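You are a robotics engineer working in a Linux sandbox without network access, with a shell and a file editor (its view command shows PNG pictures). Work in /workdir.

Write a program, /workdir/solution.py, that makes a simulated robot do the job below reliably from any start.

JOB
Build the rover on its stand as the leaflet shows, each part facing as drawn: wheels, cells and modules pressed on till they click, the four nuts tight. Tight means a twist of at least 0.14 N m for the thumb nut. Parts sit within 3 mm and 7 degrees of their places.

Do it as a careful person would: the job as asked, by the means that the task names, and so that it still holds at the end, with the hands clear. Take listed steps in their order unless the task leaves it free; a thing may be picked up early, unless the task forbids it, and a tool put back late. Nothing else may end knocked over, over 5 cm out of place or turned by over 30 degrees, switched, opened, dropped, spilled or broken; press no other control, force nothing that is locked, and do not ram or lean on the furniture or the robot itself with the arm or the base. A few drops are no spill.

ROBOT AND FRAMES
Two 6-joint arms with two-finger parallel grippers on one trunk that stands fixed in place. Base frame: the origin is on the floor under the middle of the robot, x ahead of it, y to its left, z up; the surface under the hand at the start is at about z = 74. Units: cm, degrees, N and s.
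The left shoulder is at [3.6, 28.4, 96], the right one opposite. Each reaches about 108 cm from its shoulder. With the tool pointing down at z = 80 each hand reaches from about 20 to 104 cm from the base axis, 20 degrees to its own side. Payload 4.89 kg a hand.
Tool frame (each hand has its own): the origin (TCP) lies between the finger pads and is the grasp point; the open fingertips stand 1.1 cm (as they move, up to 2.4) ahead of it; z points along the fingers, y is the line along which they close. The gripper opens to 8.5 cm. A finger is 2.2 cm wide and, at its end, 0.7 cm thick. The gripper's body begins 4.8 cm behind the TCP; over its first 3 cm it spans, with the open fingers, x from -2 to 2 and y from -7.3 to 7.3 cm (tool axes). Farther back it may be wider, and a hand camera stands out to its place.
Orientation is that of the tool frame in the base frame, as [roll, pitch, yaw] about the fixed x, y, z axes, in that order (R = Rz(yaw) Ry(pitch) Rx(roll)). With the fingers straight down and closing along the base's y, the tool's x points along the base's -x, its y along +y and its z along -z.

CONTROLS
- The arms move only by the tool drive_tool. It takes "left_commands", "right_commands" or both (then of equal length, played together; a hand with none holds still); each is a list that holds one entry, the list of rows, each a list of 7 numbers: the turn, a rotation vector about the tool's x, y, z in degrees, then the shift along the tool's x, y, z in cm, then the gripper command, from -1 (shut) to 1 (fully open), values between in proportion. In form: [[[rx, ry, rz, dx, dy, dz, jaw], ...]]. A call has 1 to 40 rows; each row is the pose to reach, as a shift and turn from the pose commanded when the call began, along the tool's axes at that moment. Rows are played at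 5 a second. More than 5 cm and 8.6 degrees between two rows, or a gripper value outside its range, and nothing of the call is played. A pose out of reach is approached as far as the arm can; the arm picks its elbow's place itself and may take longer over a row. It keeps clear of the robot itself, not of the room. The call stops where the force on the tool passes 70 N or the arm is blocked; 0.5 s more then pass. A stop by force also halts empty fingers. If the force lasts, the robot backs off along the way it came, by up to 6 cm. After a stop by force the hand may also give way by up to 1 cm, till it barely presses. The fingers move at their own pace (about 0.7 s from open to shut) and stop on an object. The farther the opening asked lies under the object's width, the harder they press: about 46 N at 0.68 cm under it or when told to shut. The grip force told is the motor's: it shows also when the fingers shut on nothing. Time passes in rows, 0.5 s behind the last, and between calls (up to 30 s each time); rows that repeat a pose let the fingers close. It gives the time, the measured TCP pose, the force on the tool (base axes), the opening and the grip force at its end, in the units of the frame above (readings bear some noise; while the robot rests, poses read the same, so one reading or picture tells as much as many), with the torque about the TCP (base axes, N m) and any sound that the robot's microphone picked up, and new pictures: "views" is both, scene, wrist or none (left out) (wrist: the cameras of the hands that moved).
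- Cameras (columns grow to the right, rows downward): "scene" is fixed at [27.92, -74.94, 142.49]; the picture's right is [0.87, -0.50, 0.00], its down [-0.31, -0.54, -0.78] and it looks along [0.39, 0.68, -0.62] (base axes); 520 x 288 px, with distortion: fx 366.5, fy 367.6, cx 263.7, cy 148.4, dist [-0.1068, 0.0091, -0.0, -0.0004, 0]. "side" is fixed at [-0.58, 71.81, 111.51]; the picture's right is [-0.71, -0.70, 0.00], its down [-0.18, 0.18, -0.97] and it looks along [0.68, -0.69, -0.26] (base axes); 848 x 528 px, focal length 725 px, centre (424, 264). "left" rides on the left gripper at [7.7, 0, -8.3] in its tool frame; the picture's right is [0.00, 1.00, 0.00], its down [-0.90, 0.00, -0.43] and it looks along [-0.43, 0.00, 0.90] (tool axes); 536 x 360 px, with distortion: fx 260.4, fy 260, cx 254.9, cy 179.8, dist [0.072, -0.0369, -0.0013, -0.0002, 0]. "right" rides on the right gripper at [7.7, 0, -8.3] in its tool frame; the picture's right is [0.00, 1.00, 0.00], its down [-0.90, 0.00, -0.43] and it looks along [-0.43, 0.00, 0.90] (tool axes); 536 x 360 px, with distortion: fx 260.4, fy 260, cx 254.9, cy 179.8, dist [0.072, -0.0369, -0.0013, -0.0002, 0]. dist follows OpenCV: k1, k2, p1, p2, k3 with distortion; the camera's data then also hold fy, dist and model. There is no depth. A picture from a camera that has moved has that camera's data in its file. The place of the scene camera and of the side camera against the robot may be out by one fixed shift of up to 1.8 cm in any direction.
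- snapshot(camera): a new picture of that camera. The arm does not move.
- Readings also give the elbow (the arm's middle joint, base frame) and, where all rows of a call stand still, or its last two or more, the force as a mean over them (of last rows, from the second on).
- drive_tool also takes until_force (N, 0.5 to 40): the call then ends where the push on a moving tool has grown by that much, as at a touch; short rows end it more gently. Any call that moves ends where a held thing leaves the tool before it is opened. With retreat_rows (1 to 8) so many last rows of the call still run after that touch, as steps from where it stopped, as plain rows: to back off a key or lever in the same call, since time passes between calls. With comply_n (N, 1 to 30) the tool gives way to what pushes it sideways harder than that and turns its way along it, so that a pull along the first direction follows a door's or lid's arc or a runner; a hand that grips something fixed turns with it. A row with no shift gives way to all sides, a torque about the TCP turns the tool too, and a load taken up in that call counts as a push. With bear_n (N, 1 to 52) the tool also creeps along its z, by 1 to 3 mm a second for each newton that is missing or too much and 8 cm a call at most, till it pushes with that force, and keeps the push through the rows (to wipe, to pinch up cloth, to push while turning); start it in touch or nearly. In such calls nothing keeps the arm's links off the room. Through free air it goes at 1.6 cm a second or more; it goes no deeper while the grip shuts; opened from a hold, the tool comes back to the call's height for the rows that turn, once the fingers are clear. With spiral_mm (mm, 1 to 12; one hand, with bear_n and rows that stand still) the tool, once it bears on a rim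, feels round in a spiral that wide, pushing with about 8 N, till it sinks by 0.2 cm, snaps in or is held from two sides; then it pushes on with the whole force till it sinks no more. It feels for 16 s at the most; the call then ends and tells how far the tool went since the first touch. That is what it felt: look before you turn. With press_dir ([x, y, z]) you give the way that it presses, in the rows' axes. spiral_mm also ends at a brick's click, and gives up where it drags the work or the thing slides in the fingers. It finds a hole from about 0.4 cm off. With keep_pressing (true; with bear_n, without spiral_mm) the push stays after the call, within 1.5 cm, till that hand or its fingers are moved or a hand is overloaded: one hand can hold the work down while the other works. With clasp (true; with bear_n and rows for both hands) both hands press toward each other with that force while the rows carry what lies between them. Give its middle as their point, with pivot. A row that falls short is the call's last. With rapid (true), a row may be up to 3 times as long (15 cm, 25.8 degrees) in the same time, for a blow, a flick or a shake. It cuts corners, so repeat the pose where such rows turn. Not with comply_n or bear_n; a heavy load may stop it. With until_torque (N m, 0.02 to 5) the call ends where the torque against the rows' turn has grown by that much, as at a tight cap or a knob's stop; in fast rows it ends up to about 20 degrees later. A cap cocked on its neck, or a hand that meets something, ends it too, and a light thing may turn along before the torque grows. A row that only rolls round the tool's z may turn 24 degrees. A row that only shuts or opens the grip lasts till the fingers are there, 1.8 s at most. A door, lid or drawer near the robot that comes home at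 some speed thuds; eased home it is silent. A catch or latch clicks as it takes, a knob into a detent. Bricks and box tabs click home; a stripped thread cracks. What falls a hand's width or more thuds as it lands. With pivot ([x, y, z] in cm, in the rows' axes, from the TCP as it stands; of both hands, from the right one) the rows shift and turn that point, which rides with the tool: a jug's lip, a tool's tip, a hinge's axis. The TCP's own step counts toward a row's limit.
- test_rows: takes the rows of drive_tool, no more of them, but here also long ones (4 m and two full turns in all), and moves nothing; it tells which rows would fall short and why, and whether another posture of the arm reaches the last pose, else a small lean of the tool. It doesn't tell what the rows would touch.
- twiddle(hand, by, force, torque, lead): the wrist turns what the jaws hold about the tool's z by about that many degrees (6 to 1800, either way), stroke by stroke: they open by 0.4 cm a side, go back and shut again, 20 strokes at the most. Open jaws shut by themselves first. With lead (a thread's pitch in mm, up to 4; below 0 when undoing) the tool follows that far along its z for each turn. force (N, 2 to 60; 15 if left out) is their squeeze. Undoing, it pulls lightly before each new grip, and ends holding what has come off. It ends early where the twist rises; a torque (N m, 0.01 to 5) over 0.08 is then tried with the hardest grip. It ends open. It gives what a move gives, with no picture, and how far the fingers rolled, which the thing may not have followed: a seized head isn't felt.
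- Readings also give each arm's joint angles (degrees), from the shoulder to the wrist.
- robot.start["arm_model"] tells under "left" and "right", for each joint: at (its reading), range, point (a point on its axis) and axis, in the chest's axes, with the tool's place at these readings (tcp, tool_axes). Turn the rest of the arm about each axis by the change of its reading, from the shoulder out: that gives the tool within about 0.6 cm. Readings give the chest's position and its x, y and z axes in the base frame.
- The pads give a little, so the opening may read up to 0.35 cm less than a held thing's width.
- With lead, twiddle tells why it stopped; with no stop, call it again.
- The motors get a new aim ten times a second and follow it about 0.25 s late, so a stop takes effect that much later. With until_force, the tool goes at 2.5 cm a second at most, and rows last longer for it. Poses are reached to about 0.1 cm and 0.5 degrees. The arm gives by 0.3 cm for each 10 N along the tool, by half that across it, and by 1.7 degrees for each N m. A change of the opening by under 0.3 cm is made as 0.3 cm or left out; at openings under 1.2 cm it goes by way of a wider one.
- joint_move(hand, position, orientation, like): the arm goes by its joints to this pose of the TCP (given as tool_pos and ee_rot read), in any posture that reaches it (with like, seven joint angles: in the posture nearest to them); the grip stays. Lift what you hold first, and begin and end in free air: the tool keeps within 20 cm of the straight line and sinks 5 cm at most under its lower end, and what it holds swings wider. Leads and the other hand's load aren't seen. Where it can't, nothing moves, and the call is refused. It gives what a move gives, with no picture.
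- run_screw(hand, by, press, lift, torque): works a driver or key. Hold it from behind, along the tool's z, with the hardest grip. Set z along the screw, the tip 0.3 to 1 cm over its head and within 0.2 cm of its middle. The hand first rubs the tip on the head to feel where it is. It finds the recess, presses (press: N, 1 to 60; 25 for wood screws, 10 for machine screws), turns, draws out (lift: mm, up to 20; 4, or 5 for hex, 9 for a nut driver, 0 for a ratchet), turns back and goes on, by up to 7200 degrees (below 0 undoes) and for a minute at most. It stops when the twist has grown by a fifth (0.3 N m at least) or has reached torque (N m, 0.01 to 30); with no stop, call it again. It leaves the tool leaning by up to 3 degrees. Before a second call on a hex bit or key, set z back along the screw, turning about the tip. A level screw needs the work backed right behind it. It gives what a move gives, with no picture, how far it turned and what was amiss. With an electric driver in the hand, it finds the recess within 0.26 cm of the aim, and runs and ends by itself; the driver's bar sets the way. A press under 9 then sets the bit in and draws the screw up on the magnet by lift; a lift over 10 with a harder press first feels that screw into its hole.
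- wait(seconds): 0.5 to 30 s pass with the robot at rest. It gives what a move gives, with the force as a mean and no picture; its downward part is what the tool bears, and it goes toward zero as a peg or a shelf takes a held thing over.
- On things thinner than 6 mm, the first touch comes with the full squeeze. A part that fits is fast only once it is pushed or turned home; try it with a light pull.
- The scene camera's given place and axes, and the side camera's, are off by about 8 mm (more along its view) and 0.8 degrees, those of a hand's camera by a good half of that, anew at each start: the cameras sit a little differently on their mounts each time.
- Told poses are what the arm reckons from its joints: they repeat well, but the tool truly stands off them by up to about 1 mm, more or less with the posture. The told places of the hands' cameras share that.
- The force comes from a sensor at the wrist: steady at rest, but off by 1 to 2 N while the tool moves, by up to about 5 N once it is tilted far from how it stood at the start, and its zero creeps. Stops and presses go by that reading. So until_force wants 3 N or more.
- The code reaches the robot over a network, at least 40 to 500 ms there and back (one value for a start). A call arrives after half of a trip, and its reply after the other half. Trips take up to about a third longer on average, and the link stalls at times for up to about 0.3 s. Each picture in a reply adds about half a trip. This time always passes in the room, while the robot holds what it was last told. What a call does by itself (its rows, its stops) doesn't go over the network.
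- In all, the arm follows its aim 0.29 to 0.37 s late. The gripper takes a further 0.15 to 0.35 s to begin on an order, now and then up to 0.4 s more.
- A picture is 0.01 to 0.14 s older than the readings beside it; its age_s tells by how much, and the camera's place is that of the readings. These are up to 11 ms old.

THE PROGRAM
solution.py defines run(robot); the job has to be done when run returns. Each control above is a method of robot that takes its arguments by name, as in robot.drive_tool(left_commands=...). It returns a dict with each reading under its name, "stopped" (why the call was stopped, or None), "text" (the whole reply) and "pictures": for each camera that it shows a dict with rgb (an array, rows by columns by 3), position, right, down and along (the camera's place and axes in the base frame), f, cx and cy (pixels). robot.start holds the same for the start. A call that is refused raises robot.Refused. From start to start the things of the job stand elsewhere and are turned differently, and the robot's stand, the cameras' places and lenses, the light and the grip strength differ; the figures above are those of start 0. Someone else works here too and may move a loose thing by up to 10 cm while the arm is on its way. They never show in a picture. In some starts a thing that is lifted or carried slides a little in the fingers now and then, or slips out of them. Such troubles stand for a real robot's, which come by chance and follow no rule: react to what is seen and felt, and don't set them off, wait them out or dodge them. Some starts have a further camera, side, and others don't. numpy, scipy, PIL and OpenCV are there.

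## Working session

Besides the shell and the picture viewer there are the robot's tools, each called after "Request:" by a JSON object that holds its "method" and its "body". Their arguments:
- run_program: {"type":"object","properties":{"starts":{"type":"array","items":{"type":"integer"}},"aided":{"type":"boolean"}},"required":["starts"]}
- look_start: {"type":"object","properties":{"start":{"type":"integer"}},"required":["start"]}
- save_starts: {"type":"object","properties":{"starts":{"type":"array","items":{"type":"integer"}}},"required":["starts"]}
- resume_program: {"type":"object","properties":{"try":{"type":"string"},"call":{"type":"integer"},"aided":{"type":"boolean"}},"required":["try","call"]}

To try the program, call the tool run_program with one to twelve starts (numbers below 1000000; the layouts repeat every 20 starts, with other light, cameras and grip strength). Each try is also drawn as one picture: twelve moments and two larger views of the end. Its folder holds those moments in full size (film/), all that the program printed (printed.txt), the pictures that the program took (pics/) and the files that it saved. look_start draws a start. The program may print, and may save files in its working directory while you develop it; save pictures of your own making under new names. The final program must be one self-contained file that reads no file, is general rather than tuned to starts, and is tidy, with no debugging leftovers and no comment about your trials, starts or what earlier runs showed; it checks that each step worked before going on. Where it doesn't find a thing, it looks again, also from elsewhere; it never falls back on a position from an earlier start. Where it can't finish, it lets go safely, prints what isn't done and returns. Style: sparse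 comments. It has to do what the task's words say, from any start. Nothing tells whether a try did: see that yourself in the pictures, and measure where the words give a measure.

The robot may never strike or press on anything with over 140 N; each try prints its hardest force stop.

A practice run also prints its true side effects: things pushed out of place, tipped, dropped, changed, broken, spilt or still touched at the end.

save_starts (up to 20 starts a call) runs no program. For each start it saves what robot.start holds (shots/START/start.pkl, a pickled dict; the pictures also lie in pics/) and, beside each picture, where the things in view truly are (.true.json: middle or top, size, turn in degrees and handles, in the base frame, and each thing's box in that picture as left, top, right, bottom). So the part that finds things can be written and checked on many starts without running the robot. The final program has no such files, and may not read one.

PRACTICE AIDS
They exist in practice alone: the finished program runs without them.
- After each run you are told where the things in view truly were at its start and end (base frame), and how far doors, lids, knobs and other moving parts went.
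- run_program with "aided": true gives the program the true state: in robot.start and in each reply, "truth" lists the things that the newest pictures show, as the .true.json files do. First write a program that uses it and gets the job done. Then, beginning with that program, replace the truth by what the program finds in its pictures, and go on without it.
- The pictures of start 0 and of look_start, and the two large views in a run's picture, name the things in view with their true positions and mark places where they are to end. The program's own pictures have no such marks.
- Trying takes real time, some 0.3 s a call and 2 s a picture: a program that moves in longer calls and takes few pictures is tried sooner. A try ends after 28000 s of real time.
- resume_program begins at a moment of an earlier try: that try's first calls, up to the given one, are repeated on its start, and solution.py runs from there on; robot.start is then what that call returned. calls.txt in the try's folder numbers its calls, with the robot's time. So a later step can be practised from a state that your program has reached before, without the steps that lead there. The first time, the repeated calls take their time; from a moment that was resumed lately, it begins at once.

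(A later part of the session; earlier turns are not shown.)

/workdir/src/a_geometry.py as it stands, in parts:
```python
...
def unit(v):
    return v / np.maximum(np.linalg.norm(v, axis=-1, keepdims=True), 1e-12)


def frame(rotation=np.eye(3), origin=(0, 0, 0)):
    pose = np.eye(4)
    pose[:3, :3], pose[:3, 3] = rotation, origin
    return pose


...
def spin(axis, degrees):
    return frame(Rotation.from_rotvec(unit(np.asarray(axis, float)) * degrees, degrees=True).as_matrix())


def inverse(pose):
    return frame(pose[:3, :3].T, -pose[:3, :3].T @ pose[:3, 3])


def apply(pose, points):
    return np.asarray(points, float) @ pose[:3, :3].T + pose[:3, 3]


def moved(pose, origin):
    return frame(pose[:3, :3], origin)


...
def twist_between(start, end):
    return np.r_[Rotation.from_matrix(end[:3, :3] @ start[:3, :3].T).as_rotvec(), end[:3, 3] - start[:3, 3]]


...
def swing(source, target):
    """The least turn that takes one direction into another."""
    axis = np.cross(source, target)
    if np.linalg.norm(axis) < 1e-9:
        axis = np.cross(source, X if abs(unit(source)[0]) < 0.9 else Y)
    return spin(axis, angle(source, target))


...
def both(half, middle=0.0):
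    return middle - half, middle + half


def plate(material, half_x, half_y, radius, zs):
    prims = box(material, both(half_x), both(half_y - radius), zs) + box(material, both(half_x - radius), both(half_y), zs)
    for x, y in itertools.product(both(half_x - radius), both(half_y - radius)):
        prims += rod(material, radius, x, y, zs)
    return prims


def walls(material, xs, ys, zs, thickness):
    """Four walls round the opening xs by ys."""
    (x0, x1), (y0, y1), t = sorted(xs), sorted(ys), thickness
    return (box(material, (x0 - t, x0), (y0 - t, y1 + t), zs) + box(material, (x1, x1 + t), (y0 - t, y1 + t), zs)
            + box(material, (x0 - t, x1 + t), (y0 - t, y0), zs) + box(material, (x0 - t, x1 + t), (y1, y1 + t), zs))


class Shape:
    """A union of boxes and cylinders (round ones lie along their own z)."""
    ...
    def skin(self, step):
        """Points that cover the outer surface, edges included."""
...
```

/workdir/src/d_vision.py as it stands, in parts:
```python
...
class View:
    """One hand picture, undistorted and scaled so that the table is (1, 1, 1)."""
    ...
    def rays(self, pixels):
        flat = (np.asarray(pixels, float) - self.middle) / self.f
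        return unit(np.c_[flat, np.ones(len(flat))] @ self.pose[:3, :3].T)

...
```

View /workdir/pics/m2.png

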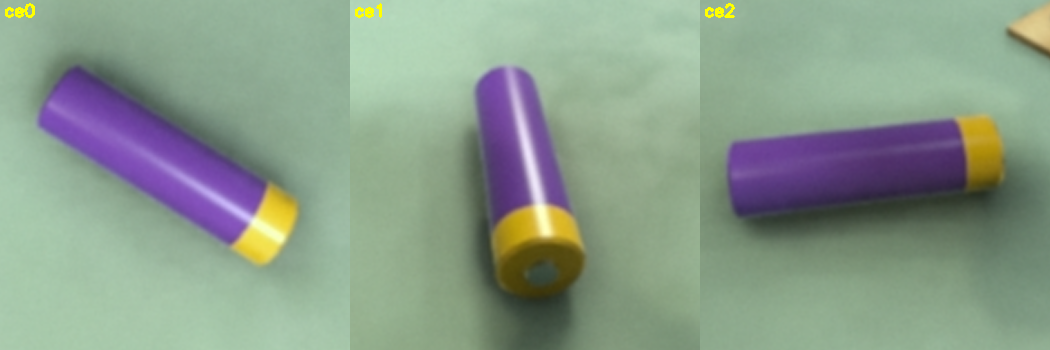

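```bash
cd /workdir; cat > src/c_models.py <<'E'


# The stand's frame: origin on the table under the chassis' middle, the motors toward +x.
# A part's frame has the stand's axes when the part is in its place (the left one of a pair).
FLOOR, DECK_TOP = 2.6, 6.6
STUDS = ((8.4, 4.6), (8.4, -4.6), (-8.2, 4.0), (-8.2, -4.0))
STUD_TOP = 7.55
CELL_ROWS = (-2.4, -5.6)
HOLDER_TOP = 1.2


def chassis_shape():
    def up(height):
        return FLOOR, FLOOR + height

    prims = plate('red', 9.5, 6.0, 1.1, (FLOOR - 0.4, FLOOR))
    for x, y in STUDS:
        prims += rod('steel', 0.29, x, y, (FLOOR, STUD_TOP))
    for x in (2.0, 6.2):
        prims += rod('steel', 0.29, x, 0, up(0.8))
    for s in (-1, 1):
        prims += walls('red', (0.28, 6.92), (s * 3.58, s * 5.63), up(0.7), 0.31)
        prims += box('red', (0.2, 2.8), (s * 3.27, s * 3.58), up(2.0))
        for xs in ((0.2, 1.1), (1.9, 2.8)):
            prims += box('red', xs, (s * 5.63, s * 5.94), up(2.0))
        for x in CELL_ROWS:
            prims += box('yellow' if s < 0 else 'black', both(0.9, x), (s * 3.35, s * 3.8), up(1.7))
            for k in (-1, 1):
                prims += box('black', (x + k * 0.98, x + k * 1.25), (s * 2.23, s * 2.88), up(1.1))
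    for x in CELL_ROWS:
        prims += box('black', both(0.6, x), both(3.35), up(0.14))
    return Shape.of(prims + box('wood', (-3.0, 9.0), both(3.2), (0, FLOOR - 0.4)))


def trays_shape():
    """The module holder, the cell rack and the wheel chocks."""
    prims = box('wood', (-4.2, 10.2), (-26.3, -12.7), (0, HOLDER_TOP)) + box('wood', (-6.2, 2.2), (14.7, 23.5), (0, 0.35))
    for x, y, half_x, half_y in ((7.2, -17.3, 0.35, 1.85), (-0.6, -23.7, 0.45, 0.45), (-0.6, -16.9, 0.3, 0.75), (7.2, -23.9, 0.3, 0.85)):
        prims += box('black', both(half_x, x), both(half_y, y), both(0.01, HOLDER_TOP))
    for x, y in itertools.product((-5.23, -3.37, -0.63, 1.23), (16.5, 21.7)):
        prims += box('black', both(0.17, x), both(0.37, y), (0.35, 0.7))
    for y in (-23.5, 23.5):
        prims += box('wood', (-17.2, -10.8), both(2.2, y), (0, 0.4))
        for x in (-15.7, -11.9):
            prims += box('black', both(0.2, x), both(1.0, y), (0.4, 1.1))
    return Shape.of(prims)


CHASSIS, TRAYS = chassis_shape(), trays_shape()
LEAFLET = Shape.of(box('white', (0, 0.3), both(20.7), (0, 29.7))).at(spin(Y, 30))


def fingertip(opening):
    """How far the fingertips stand ahead of the TCP."""
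    return np.sqrt(5.75 ** 2 - (opening / 2 - 0.55) ** 2) - 3.35


def finger_shape(opening, closed=None):
    """The fingers and their links in the tool frame; with closed, all that they sweep in closing so far."""
    inner = opening if closed is None else closed
    tip, back = max(fingertip(opening), fingertip(inner)), fingertip(opening)
    prims = []
    for s in (-1, 1):
        for half_x, outer, zs in ((1.1, 0.7, (back - 3.8, tip)), (1.1, 1.25, (back - 3.8, tip - 0.65)),
                                  (1.5, 2.4, (back - 4.6, tip - 3.75)), (1.95, 4.0, (back - 7.5, tip - 4.35))):
            prims += box('black', both(half_x), (s * inner / 2, s * min(opening / 2 + outer, 7.5)), zs)
    return Shape.of(prims)


HAND_BODY = Shape.of(box('black', both(2.2), both(4.3), (-10, -4.7)) + box('black', both(2.2), both(7.5), (-10, -5.5))
                     + rod('black', 4.3, 0, 0, (-31, -8.8)) + box('black', (-6.1, 0), both(2.5), (-13, -8.0))
                     + box('black', (0, 10.5), both(2.0), (-13.2, -7.8)))


def turns(axis, count):
    return [spin(axis, 360 * k / count) for k in range(count)]


class Kind:
    """A sort of part.

    same: turns that leave it alike; keys: the colours to look for;
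    grips: (closing axis, width, middle of the gripped faces, their half sizes) in its frame.
    """

    def __init__(self, name, count, prims, keys, same, grips, axis=None):
        self.name, self.count, self.shape, self.same, self.grips, self.axis = name, count, Shape.of(prims), same, grips, axis
        self.keys = [MATERIALS.index(key) for key in keys]
        self.skin = self.shape.skin(0.25 if name != 'deck' else 0.5)
        self.middle = self.skin.mean(0)
        self.radius = np.linalg.norm(self.skin - self.middle, axis=1).max()


def deck_prims():
    prims = plate('deck', 9.5, 5.8, 1.1, (-0.4, 0)) + box('orange', both(0.45), both(2.5), (0, 2.37))
    for x, y, half_x, half_y in ((4.8, 0, 0.35, 1.85), (-4.2, 3.0, 0.45, 0.45), (-7.6, 0, 0.3, 0.76)):
        prims += walls('white', both(half_x, x), both(half_y, y), (0, 0.8), 0.3)
    for x, y in STUDS:
        prims += rod('black', 0.35, x, y, both(0.01))
    return prims


def board_prims():
    top = 0.96
    return (box('pcb', both(2.1), both(2.7), (0.8, top)) + box('black', both(1.98), both(2.58), (0, 0.8))
            + box('black', both(0.28), both(1.78), (-0.7, 0)) + walls('white', both(0.28, 0.6), both(0.82, 0.9), (top, top + 0.7), 0.31)
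            + box('black', (-0.4, 0.9), (-2.1, -0.8), (top, top + 0.15)) + box('steel', (-2.05, -1.3), (0.82, 1.98), (top, top + 0.37))
            + rod('steel', 0.3, -1.4, -1.0, (top, top + 0.5)) + rod('steel', 0.3, -1.4, -1.9, (top, top + 0.5)))


def driver_prims():
    prims = (box('red', both(0.9), both(1.3), (0.6, 0.78)) + box('black', both(0.8), both(1.2), (0, 0.6))
             + box('black', both(0.23), both(0.78), (-0.58, 0)) + box('grey', both(0.7), both(0.8), (0.78, 0.98)))
    for y in np.linspace(-0.72, 0.72, 5):
        prims += box('grey', both(0.7), both(0.08, y), (0.98, 1.7))
    return prims + box('black', both(0.66), both(0.7), (0.98, 1.66))


ONE = [np.eye(4)]
KINDS = {kind.name: kind for kind in (
    Kind('deck', 1, deck_prims(), ('orange',), ONE, [(X, 0.9, (0, 0, 1.4), (0, 2.5, 0.95))]),
    Kind('wheel', 2, rod('black', 2.78, 0, both(0.98), 0) + rod('brass', 2.2, 0, both(0.99), 0) + rod('brass', 0.62, 0, (-1.2, 0), 0),
         ('black', 'brass'), turns(Y, 24), [(X, 5.6, (0, 0, 0), (0, 1.0, 0.3))], Y),
    Kind('cell', 2, rod('purple', 0.92, 0, (-2.3, 3.25), 0) + rod('yellow', 0.92, 0, (-3.25, -2.3), 0),
         ('purple',), turns(Y, 24), [(X, 1.84, (0, 0, 0), (0, 1.1, 0.15))], Y),
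    Kind('sonar', 1, box('blue', (-0.1, 0.58), both(2.19), (0.6, 2.78)) + box('black', both(0.58), both(1.1), (0, 0.6))
         + box('black', both(0.23), both(0.7), (-0.68, 0)) + rod('steel', 0.8, (-1.2, -0.1), 1.1, 1.7) + rod('steel', 0.8, (-1.2, -0.1), -1.1, 1.7),
         ('blue',), ONE, [(Y, 4.4, (0.24, 0, 1.7), (0.3, 0, 1.05))]),
    Kind('radio', 1, box('teal', both(0.97), both(0.97), (0, 1.58)) + box('black', both(0.39), both(0.39), (-0.68, 0))
         + rod('brass', 0.3, 0, 0, (1.58, 2.0)) + rod('black', 0.27, 0, 0, (2.0, 4.45)),
         ('teal',), turns(Z, 4), [(X, 2.0, (0, 0, 0.8), (0, 0.9, 0.7))]),
    Kind('board', 1, board_prims(), ('pcb',), ONE, [(X, 4.2, (0, 0, 0.6), (0, 1.1, 0.35)), (Y, 5.4, (0, 0, 0.6), (1.1, 0, 0.35))]),
    Kind('motor', 2, box('grey', (-3.28, 0.92), both(1.0), both(1.12)) + rod('steel', 0.93, (0.92, 2.83), 0, 0)
         + rod('black', 0.93, (2.83, 3.24), 0, 0) + rod('brass', 0.26, -2.1, (1.0, 2.55), 0),
         ('grey',), ONE, [(Y, 2.0, (0.2, 0, 0), (0.7, 0, 1.1))]),
    Kind('nut', 4, rod('brass', 1.08, 0, 0, (0.33, 1.3)) + rod('brass', 0.7, 0, 0, (0, 0.33)) + rod('black', 0.38, 0, 0, (-0.01, 1.31)),
         ('brass',), turns(Z, 24), [(X, 2.2, (0, 0, 0.8), (0, 0.15, 0.45))], Z),
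    Kind('spacer', 4, rod('white', 0.69, 0, 0, both(1.79)) + rod('black', 0.33, 0, 0, both(1.8)),
         ('white',), [a @ b for a in turns(X, 2) for b in turns(Z, 24)], [(X, 1.4, (0, 0, 0), (0, 0.1, 1.7))], Z),
    Kind('driver', 1, driver_prims(), ('black', 'red'), turns(Z, 2),
         [(Y, 2.6, (0, 0, 0.45), (0.8, 0, 0.33)), (X, 1.8, (0, 0, 0.45), (0, 1.1, 0.33))]))}
E
cat > src/e_arm.py <<'E'


# ---------------------------------------------------------------- arms

DOWN = frame(np.diag([-1.0, 1.0, -1.0]))
CAMERA = frame(np.c_[Y, unit(np.array([-0.9, 0, -0.43])), unit(np.array([-0.43, 0, 0.9]))], (7.7, 0, -8.3))
WIDE = 8.5


class Setback(Exception):
    """A step did not go as planned."""


def wrap(degrees):
    return (degrees + 180) % 360 - 180


def lean_and_heading(pose):
    lean = swing(-Z, pose[:3, 2])
    level = lean[:3, :3].T @ pose[:3, 1]
    return Rotation.from_matrix(lean[:3, :3]).as_rotvec(), np.degrees(np.arctan2(-level[0], level[1]))


def camera_aimed(target, distance, heading, tilt):
    """The tool pose whose camera looks at the target, tilted from straight down toward the heading."""
    tool = spin(Z, heading) @ spin(Y, 25.5 - tilt) @ DOWN
    camera = tool @ CAMERA
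    return moved(tool, np.asarray(target) - distance * camera[:3, 2] - camera[:3, 3])


class Hand:
    """One arm: its reach, its moves and its camera."""

    def __init__(self, robot, name):
        self.robot, self.name, self.reply = robot, name, robot.start
        self.side = 1 if name == 'left' else -1
        self.mount = np.eye(4)
        self.aim, self.jaw = self.pose, min(WIDE, self.opening)
        model = robot.start['arm_model'][name]
        chest = frame(np.array(robot.start['chest axes']).T, robot.start['chest position'])
        points, axes = apply(chest, model['point']), np.array(model['axis']) @ chest[:3, :3].T
        self.base, tool = points[0], self.pose
        self.wrist = (tool[:3, 3] - points[5]) @ tool[:3, 2]
        wrist = tool[:3, 3] - self.wrist * tool[:3, 2]
        self.offset = (wrist - self.base) @ axes[1]
        self.knuckle = np.linalg.norm(np.cross(wrist - points[4], axes[1]))
        self.links = [np.linalg.norm(np.cross(points[b] - points[a], axes[1])) for a, b in ((1, 3), (3, 4))]
        self.roll_sense, self.roll_zero = np.sign(axes[6] @ tool[:3, 2]), 0.0
        self.roll_zero = model['at'][6] - self.posture(tool)[1]

    def read(self, what):
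        return np.array(self.reply[f'{self.name}_{what}'], float)

    @property
    def pose(self):
        return frame(Rotation.from_euler('xyz', self.read('ee_rot'), degrees=True).as_matrix(), self.read('tool_pos'))

    @property
    def opening(self):
        return float(self.read('opening'))

    def posture(self, tool):
        """Slack in the arm's reach, the last joint's angle, and points along the wrist and forearm."""
        wrist = tool[:3, 3] - self.wrist * tool[:3, 2]
        flat = (wrist - self.base)[:2]
        distance = max(np.hypot(*flat), abs(self.offset) + 0.1)
        heading = np.arctan2(flat[1], flat[0]) - np.arcsin(self.offset / distance)
        across = np.array([-np.sin(heading), np.cos(heading), 0])
        ahead = unit(np.cross(tool[:3, 2], across))
        knuckle = wrist - self.knuckle * ahead
        chord = knuckle - self.offset * across - self.base
        length, (upper, fore) = np.linalg.norm(chord), self.links
        along = (length ** 2 + upper ** 2 - fore ** 2) / (2 * length)
        elbow = self.base + unit(chord) * along + np.cross(unit(chord), across) * np.sqrt(max(upper ** 2 - along ** 2, 0))
        roll = np.degrees(np.arctan2(np.cross(ahead, tool[:3, 0]) @ tool[:3, 2], ahead @ tool[:3, 0]))
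        links = np.vstack([np.linspace(wrist, knuckle - 2 * ahead, 4), np.linspace(knuckle, self.base + chord, 4),
                           np.linspace(self.base + chord, elbow, 6)])
        slack = min(upper + fore - 1.0 - length, distance - 24)
        return slack, wrap(self.roll_zero + self.roll_sense * roll), links

    def reaches(self, tool):
        slack, roll, _ = self.posture(tool)
        return slack > 0 and abs(roll) < 166

    def line(self, start, end, step=4.5):
        """Poses from start to end, turning the way round that the last joint allows."""
        (lean, heading), (last_lean, last_heading) = lean_and_heading(start), lean_and_heading(end)
        turn = wrap(last_heading - heading)
        for turn in (turn, turn - 360 * np.sign(turn)):
            swept = np.hypot(turn, np.degrees(np.linalg.norm(last_lean - lean)))
            count = int(np.ceil(max(gap(start, end)[0] / step, swept / min(7.5, 4 * step), 1)))
            poses = [frame(Rotation.from_rotvec(lean + t * (last_lean - lean)).as_matrix(), start[:3, 3] + t * (end - start)[:3, 3])
                     @ spin(Z, heading + t * turn) @ DOWN for t in np.arange(1, count + 1) / count]
            rolls = [self.posture(pose)[1] for pose in [start] + poses]
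            if np.abs(np.diff(rolls)).max() < 90:
                break
        return poses

    def call(self, control, **arguments):
        self.reply = getattr(self.robot, control)(**arguments)
        return self.reply

    def play(self, poses, jaw=None, **options):
        """Drives through the poses; returns why it stopped, or None."""
        if jaw is not None:
            self.jaw = jaw
        command = float(np.clip(self.jaw / WIDE * 2 - 1, -1, 1))
        while poses:
            rows = []
            for pose in poses[:40]:
                twist = twist_between(np.eye(4), inverse(self.aim) @ pose)
                if rows and np.linalg.norm(twist[:3]) > 2.7:
                    break
                rows.append([*np.degrees(twist[:3]).tolist(), *twist[3:].tolist(), command])
            stopped = self.call('drive_tool', **{f'{self.name}_commands': [rows]}, **options)['stopped']
            self.aim, poses = poses[len(rows) - 1], poses[len(rows):]
            if stopped or 'bear_n' in options:
                self.aim = self.pose
                return stopped
        return None

    def go(self, *waypoints, step=4.5, rest=1, **options):
        poses, start = [], self.aim
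        for end in waypoints:
            poses += self.line(start, end, step)
            start = end
        return self.play(poses + poses[-1:] * rest, **options)

    def look(self):
        picture = self.call('snapshot', camera=self.name)['pictures'][self.name]
        return View(picture, self.mount, frame(np.c_[picture['right'], picture['down'], picture['along']]), self.opening)
E
python3 - <<'E'
s=open('/workdir/src/e_arm.py').read()
s=s.replace("""        picture = self.call('snapshot', camera=self.name)['pictures'][self.name]
        return View(picture, self.mount, frame(np.c_[picture['right'], picture['down'], picture['along']]), self.opening)
""","""        picture = self.robot.snapshot(camera=self.name)['pictures'][self.name]
        return View(picture, self.mount, self.pose, self.opening)
""")
open('/workdir/src/e_arm.py','w').write(s)
E
cat > dev/rec.py <<'E'


# ---- development recorder
import pickle as _pickle, time as _time
_VIEWS = []
def _look(self):
    r = self.robot.snapshot(camera=self.name); picture = r['pictures'][self.name]
    d = dict(picture); d['reading'] = {k: v for k, v in self.reply.items() if k not in ('pictures', 'arm_model')}; d['hand'] = self.name; d['mount'] = self.mount.copy()
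    v = View(picture, self.mount, self.pose, self.opening); v.name = 'v%03d' % len(_VIEWS); _VIEWS.append(v.name)
    _pickle.dump(d, open(v.name + '.pkl', 'wb'))
    return v
Hand.look = _look
np.set_printoptions(precision=3, suppress=True, linewidth=170)
E
cat > dev/e5.py <<'E'
def run(robot):
    t0=_time.time()
    H={n:Hand(robot,n) for n in HANDS}
    park={n:moved(DOWN,(42,58*h.side,108)) for n,h in H.items()}
    H['right'].go(park['right']); h=H['left']
    h.go(moved(DOWN,(50,10,108))); v=h.look()
    im=v.image; red=((im[...,0]>2*im[...,1])&(im[...,0]>1.9*im[...,2])&(im[...,0]>0.7)&(im[...,2]>0.7*im[...,1])).astype(np.uint8)
    red=cv2.morphologyEx(red,cv2.MORPH_CLOSE,np.ones((7,7)))
    n,lab,st,_=cv2.connectedComponentsWithStats(red); k=1+st[1:,4].argmax(); r=v.rays(np.argwhere(lab==k)[:,::-1]); e=v.pose[:3,3]
    P=e+r*((76.6-e[2])/r[:,2:]); C=np.r_[(np.percentile(P,1,0)+np.percentile(P,99,0))[:2]/2,74]; print('C',C,'start',t0)
    for n in HANDS:
        h=H[n]; s=h.side
        poses=[camera_aimed(C+(0,0,3),d,s*yaw,tilt) for d,yaw,tilt in ((27,0,18),(26,-50,35),(24,-90,30),(27,-40,12),(26,40,25))]
        poses+=[moved(DOWN,C+(x,s*y,z)) for x,y,z in ((-18,10,25),(-18,34,25),(2,44,25),(0,24,25))]
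        for p in poses:
            if not h.reaches(p): print(n,'skip',p[:3,3],h.posture(p)[:2]); continue
            st=h.go(p); h.look()
            print(n,st,(h.pose-h.aim)[:3,3],round(gap(h.pose,h.aim)[1],2),round(h.posture(h.pose)[1]-h.read('joint angles')[6],2),round(h.posture(h.pose)[0],1),h.read('joint angles')[3])
        h.go(park[n])
    print('end',_time.time())
E
cat > dev/build.sh <<'E'
#!/bin/bash
# usage: build.sh [extra dev files...]
cd /workdir; cat src/[a-z]_*.py "$@" > solution.py; python3 -c "import ast;ast.parse(open('solution.py').read())"
E
chmod +x dev/build.sh; dev/build.sh dev/rec.py dev/e5.py; time python3 -c "
exec(open('solution.py').read())
for k in KINDS.values(): print(k.name,len(k.skin),k.middle,k.radius)"
```

```text
deck 3774 [-0.117  0.055 -0.088] 10.845627739792995
wheel 1907 [-0.    -0.001 -0.   ] 2.9480136810216866
cell 807 [-0.    -0.133  0.   ] 3.506306169787319
sonar 1090 [-0.117  0.003  1.33 ] 2.7202917931028208
radio 551 [-0.    -0.     1.108] 3.3526139375166544
board 2518 [0.003 0.056 0.671] 3.4789884008405485
motor 1191 [-0.106  0.104 -0.   ] 3.541913511634603
nut 358 [ 0.    -0.002  0.644] 1.2651828168432078
spacer 364 [-0. -0.  0.] 1.9183847372203522
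driver 863 [ 0.    -0.     0.697] 1.6019499404298951
real	0m0.432s
user	0m0.491s
sys	0m0.066s
```

Request:
{"method": "run_program", "body": {"starts": [1,2]}}

```text
start 1: the program ran to its end; ended at 56 s after 41 calls; force stops 0; side effects: none; picture: runs/006_start1/film.png
truly, at the start (base frame, cm): rover motor middle [47.4, 18.9, 75.2], turned -14.0 degrees; rover motor middle [45.8, -9.1, 75.2], turned 155.0 degrees; deck spacer middle [44.6, 9.5, 75.8], turned 155.0 degrees; deck spacer middle [40.5, 9.1, 75.8], turned -122.0 degrees; deck spacer middle [76.4, 31.0, 75.8], turned 95.0 degrees; deck spacer middle [48.9, 13.0, 75.8], turned -114.0 degrees; rover deck middle [71.5, -33.5, 75.4], turned -80.0 degrees; rover wheel middle [46.2, 26.4, 77.2], turned 0.0 degrees; rover wheel middle [46.2, -20.4, 77.2], turned 180.0 degrees; rover cell middle [58.1, 42.1, 74.9], turned 139.0 degrees; rover cell middle [67.4, 14.7, 74.9], turned -22.0 degrees; thumb nut middle [53.8, -34.0, 74.6], turned 171.0 degrees; thumb nut middle [44.8, -0.5, 74.6], turned -3.0 degrees; thumb nut middle [53.2, -6.7, 74.6], turned -87.0 degrees; thumb nut middle [62.6, -47.4, 74.6], turned -97.0 degrees; control board middle [76.6, 17.6, 75.2], turned 7.0 degrees
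truly, at the end (base frame, cm): rover motor middle [47.4, 18.9, 75.2], turned -14.0 degrees; rover motor middle [45.8, -9.1, 75.2], turned 155.0 degrees; deck spacer middle [44.6, 9.5, 75.8], turned 155.0 degrees; deck spacer middle [40.5, 9.1, 75.8], turned -122.0 degrees; deck spacer middle [76.4, 31.0, 75.8], turned 95.0 degrees; deck spacer middle [48.9, 13.0, 75.8], turned -114.0 degrees; rover deck middle [71.5, -33.5, 75.4], turned -80.0 degrees; rover wheel middle [46.2, 26.4, 77.2], turned 0.0 degrees; rover wheel middle [46.2, -20.4, 77.2], turned 180.0 degrees; rover cell middle [58.1, 42.1, 74.9], turned 139.0 degrees; rover cell middle [67.4, 14.7, 74.9], turned -22.0 degrees; thumb nut middle [53.8, -34.0, 74.6], turned 171.0 degrees; thumb nut middle [44.8, -0.5, 74.6], turned -3.0 degrees; thumb nut middle [53.2, -6.7, 74.6], turned -87.0 degrees; thumb nut middle [62.6, -47.4, 74.6], turned -97.0 degrees; control board middle [76.6, 17.6, 75.2], turned 7.0 degrees
C [58.97   3.568 74.   ] start 1798539118.608402
left None [-0.     0.012 -0.049] 0.14 0.11 21.0 86.1
left None [0.023 0.014 0.037] 0.29 -0.0 31.9 108.4
left None [ 0.03   0.046 -0.026] 0.33 -0.0 26.8 97.5
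left None [ 0.013 -0.01  -0.008] 0.3 0.01 16.3 76.1
left None [-0.023  0.052 -0.03 ] 0.2 -0.04 23.6 91.4
left None [0.04  0.012 0.02 ] 0.14 -0.01 21.1 117.0
left None [-0.05  -0.008  0.05 ] 0.14 0.08 11.1 128.9
left None [-0.01  -0.018 -0.03 ] 0.14 0.06 29.3 102.2
left None [-0.05  -0.038  0.06 ] 0.22 0.07 29.6 102.7
right None [-0.01   0.042 -0.029] 0.1 -0.03 16.9 77.4
right None [-0.007 -0.02   0.047] 0.18 0.02 28.9 101.5
right None [ 0.     0.008 -0.026] 0.14 -0.01 22.9 90.1
right None [ 0.013  0.004 -0.008] 0.14 0.1 12.1 65.9
right None [0.027 0.082 0.01 ] 0.33 0.09 18.9 81.8
right None [0.    0.002 0.02 ] 0.14 0.08 25.8 110.3
right None [-0.04   0.032  0.   ] 0.17 -0.03 12.8 127.1
right None [ 0.06  -0.048 -0.03 ] 0.22 0.03 29.4 102.4
right None [ 0.     0.022 -0.02 ] 0.14 0.04 27.6 99.0
end 1798539156.873579

start 2: the program ran to its end; ended at 59 s after 41 calls; force stops 0; side effects: none; picture: runs/006_start2/film.png
truly, at the start (base frame, cm): rover motor middle [44.1, 10.3, 75.2], turned -29.0 degrees; rover motor middle [39.5, -17.6, 75.2], turned 161.0 degrees; deck spacer middle [67.9, 14.2, 75.8], turned -118.0 degrees; deck spacer middle [64.3, 20.3, 75.8], turned -50.0 degrees; deck spacer middle [42.1, 2.7, 75.8], turned -95.0 degrees; deck spacer middle [57.5, 8.2, 75.8], turned -28.0 degrees; rover deck middle [50.4, -46.6, 75.4], turned -110.0 degrees; rover wheel middle [41.2, 21.4, 77.2], turned 0.0 degrees; rover wheel middle [41.2, -25.4, 77.2], turned 180.0 degrees; rover cell middle [82.7, 27.1, 74.9], turned 72.0 degrees; rover cell middle [70.3, 28.7, 74.9], turned 89.0 degrees; thumb nut middle [47.2, -14.1, 74.6], turned 124.0 degrees; thumb nut middle [35.9, -50.1, 74.6], turned -82.0 degrees; thumb nut middle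 [71.0, -20.1, 74.6], turned 141.0 degrees; thumb nut middle [34.5, -41.7, 74.6], turned 151.0 degrees; control board middle [38.9, -8.5, 75.2], turned 15.0 degrees
truly, at the end (base frame, cm): rover motor middle [44.1, 10.3, 75.2], turned -29.0 degrees; rover motor middle [39.5, -17.6, 75.2], turned 161.0 degrees; deck spacer middle [67.9, 14.2, 75.8], turned -118.0 degrees; deck spacer middle [64.3, 20.3, 75.8], turned -50.0 degrees; deck spacer middle [42.1, 2.7, 75.8], turned -95.0 degrees; deck spacer middle [57.5, 8.2, 75.8], turned -28.0 degrees; rover deck middle [50.4, -46.6, 75.4], turned -110.0 degrees; rover wheel middle [41.2, 21.4, 77.2], turned 0.0 degrees; rover wheel middle [41.2, -25.4, 77.2], turned 180.0 degrees; rover cell middle [82.7, 27.1, 74.9], turned 72.0 degrees; rover cell middle [70.3, 28.7, 74.9], turned 89.0 degrees; thumb nut middle [47.2, -14.1, 74.6], turned 124.0 degrees; thumb nut middle [35.9, -50.1, 74.6], turned -82.0 degrees; thumb nut middle [71.0, -20.1, 74.6], turned 141.0 degrees; thumb nut middle [34.5, -41.7, 74.6], turned 151.0 degrees; control board middle [38.9, -8.5, 75.2], turned 15.0 degrees
C [54.878 -2.506 74.   ] start 1798539118.9921865
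left None [ 0.021  0.006 -0.009] 0.0 0.01 20.5 85.2
left None [ 0.024  0.029 -0.003] 0.2 0.05 32.2 107.9
left None [ 0.012  0.01  -0.016] 0.25 0.09 26.7 97.4
left None [-0.026  0.004 -0.028] 0.2 0.0 15.8 74.9
left None [0.048 0.016 0.01 ] 0.14 0.06 22.6 89.5
left None [ 0.032  0.016 -0.05 ] 0.37 -0.06 22.2 115.6
left None [-0.038 -0.034 -0.03 ] 0.1 -0.03 8.6 131.7
left None [0.022 0.056 0.01 ] 0.17 -0.0 26.9 108.8
left None [-0.018  0.016 -0.02 ] 0.14 -0.05 29.0 105.7
right None [-0.029  0.076 -0.039] 0.22 -0.04 23.5 91.2
right None [0.024 0.054 0.067] 0.33 0.09 29.1 113.0
right None [0.022 0.012 0.014] 0.18 0.08 29.5 102.5
right None [-0.036 -0.011  0.042] 0.27 0.04 18.7 81.4
right None [-0.042 -0.004  0.06 ] 0.14 0.0 26.0 96.0
right None [ 0.022 -0.034 -0.05 ] 0.17 0.05 18.7 120.2
right None [-0.038 -0.014  0.01 ] 0.17 0.04 7.3 132.9
right None [ 0.012 -0.004  0.01 ] 0.14 -0.01 27.1 108.6
right None [-0.008  0.016  0.04 ] 0.25 -0.02 27.2 108.3
end 1798539158.337629
```

```bash
cd /workdir && ls -la . src dev runs && wc -l src/* dev/*.py
```

```text
.:
total 72
drwxr-xr-x  8 agent agent  4096 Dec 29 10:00 .
drwxr-xr-x 22 root  root   4096 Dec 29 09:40 ..
drwxr-xr-x  2 agent agent  4096 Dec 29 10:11 dev
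drwxr-xr-x  2 agent agent  4096 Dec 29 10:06 pics
drwxr-xr-x  8 agent agent  4096 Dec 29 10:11 runs
drwxr-xr-x 22 agent agent  4096 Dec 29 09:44 shots
-rw-r--r--  1 agent agent 32860 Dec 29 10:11 solution.py
drwxr-xr-x  2 agent agent  4096 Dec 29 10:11 src
drwxr-xr-x  3 agent agent  4096 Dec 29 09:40 start0

dev:
total 84
drwxr-xr-x 2 agent agent 4096 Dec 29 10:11 .
drwxr-xr-x 8 agent agent 4096 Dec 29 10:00 ..
-rw-r--r-- 1 agent agent 1965 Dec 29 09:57 ba.py
-rwxr-xr-x 1 agent agent  165 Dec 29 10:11 build.sh
-rw-r--r-- 1 agent agent  577 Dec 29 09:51 crop.py
-rw-r--r-- 1 agent agent 1491 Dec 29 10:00 d1.py
-rw-r--r-- 1 agent agent 2856 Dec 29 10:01 d2.py
-rw-r--r-- 1 agent agent 2236 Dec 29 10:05 d3.py
-rw-r--r-- 1 agent agent 1478 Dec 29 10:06 d4.py
-rw-r--r-- 1 agent agent 1233 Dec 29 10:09 d5.py
-rw-r--r-- 1 agent agent 3888 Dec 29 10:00 dims.py
-rw-r--r-- 1 agent agent  743 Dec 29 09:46 e1.py
-rw-r--r-- 1 agent agent 1233 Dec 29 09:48 e2.py
-rw-r--r-- 1 agent agent 1636 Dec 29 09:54 e3.py
-rw-r--r-- 1 agent agent  677 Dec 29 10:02 e4.py
-rw-r--r-- 1 agent agent 1331 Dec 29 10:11 e5.py
-rw-r--r-- 1 agent agent 2128 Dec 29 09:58 geo.py
-rw-r--r-- 1 agent agent  176 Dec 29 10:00 he0r.npy
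-rw-r--r-- 1 agent agent 1144 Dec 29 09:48 mont.py
-rw-r--r-- 1 agent agent  607 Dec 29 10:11 rec.py
-rw-r--r-- 1 agent agent 2362 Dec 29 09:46 xlib.py

runs:
total 32
drwxr-xr-x 8 agent agent 4096 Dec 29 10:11 .
drwxr-xr-x 8 agent agent 4096 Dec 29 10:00 ..
drwxr-xr-x 4 agent agent 4096 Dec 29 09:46 002_start0
drwxr-xr-x 4 agent agent 4096 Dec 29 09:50 003_start0
drwxr-xr-x 4 agent agent 4096 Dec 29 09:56 004_start0
drwxr-xr-x 4 agent agent 4096 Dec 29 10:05 005_start0
drwxr-xr-x 4 agent agent 4096 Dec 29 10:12 006_start1
drwxr-xr-x 4 agent agent 4096 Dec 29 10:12 006_start2

src:
total 48
drwxr-xr-x 2 agent agent 4096 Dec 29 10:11 .
drwxr-xr-x 8 agent agent 4096 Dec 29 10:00 ..
-rw-r--r-- 1 agent agent 9856 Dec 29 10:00 a_geometry.py
-rw-r--r-- 1 agent agent  662 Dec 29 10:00 b_colours.py
-rw-r--r-- 1 agent agent 7683 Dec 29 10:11 c_models.py
-rw-r--r-- 1 agent agent 6641 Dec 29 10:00 d_vision.py
-rw-r--r-- 1 agent agent 6080 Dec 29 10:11 e_arm.py
  230 src/a_geometry.py
   12 src/b_colours.py
  141 src/c_models.py
  119 src/d_vision.py
  131 src/e_arm.py
   32 dev/ba.py
   11 dev/crop.py
   19 dev/d1.py
   29 dev/d2.py
   17 dev/d3.py
   13 dev/d4.py
   14 dev/d5.py
   54 dev/dims.py
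   18 dev/e1.py
   24 dev/e2.py
   28 dev/e3.py
   13 dev/e4.py
   20 dev/e5.py
   31 dev/geo.py
   18 dev/mont.py
   13 dev/rec.py
   41 dev/xlib.py
 1028 total
```

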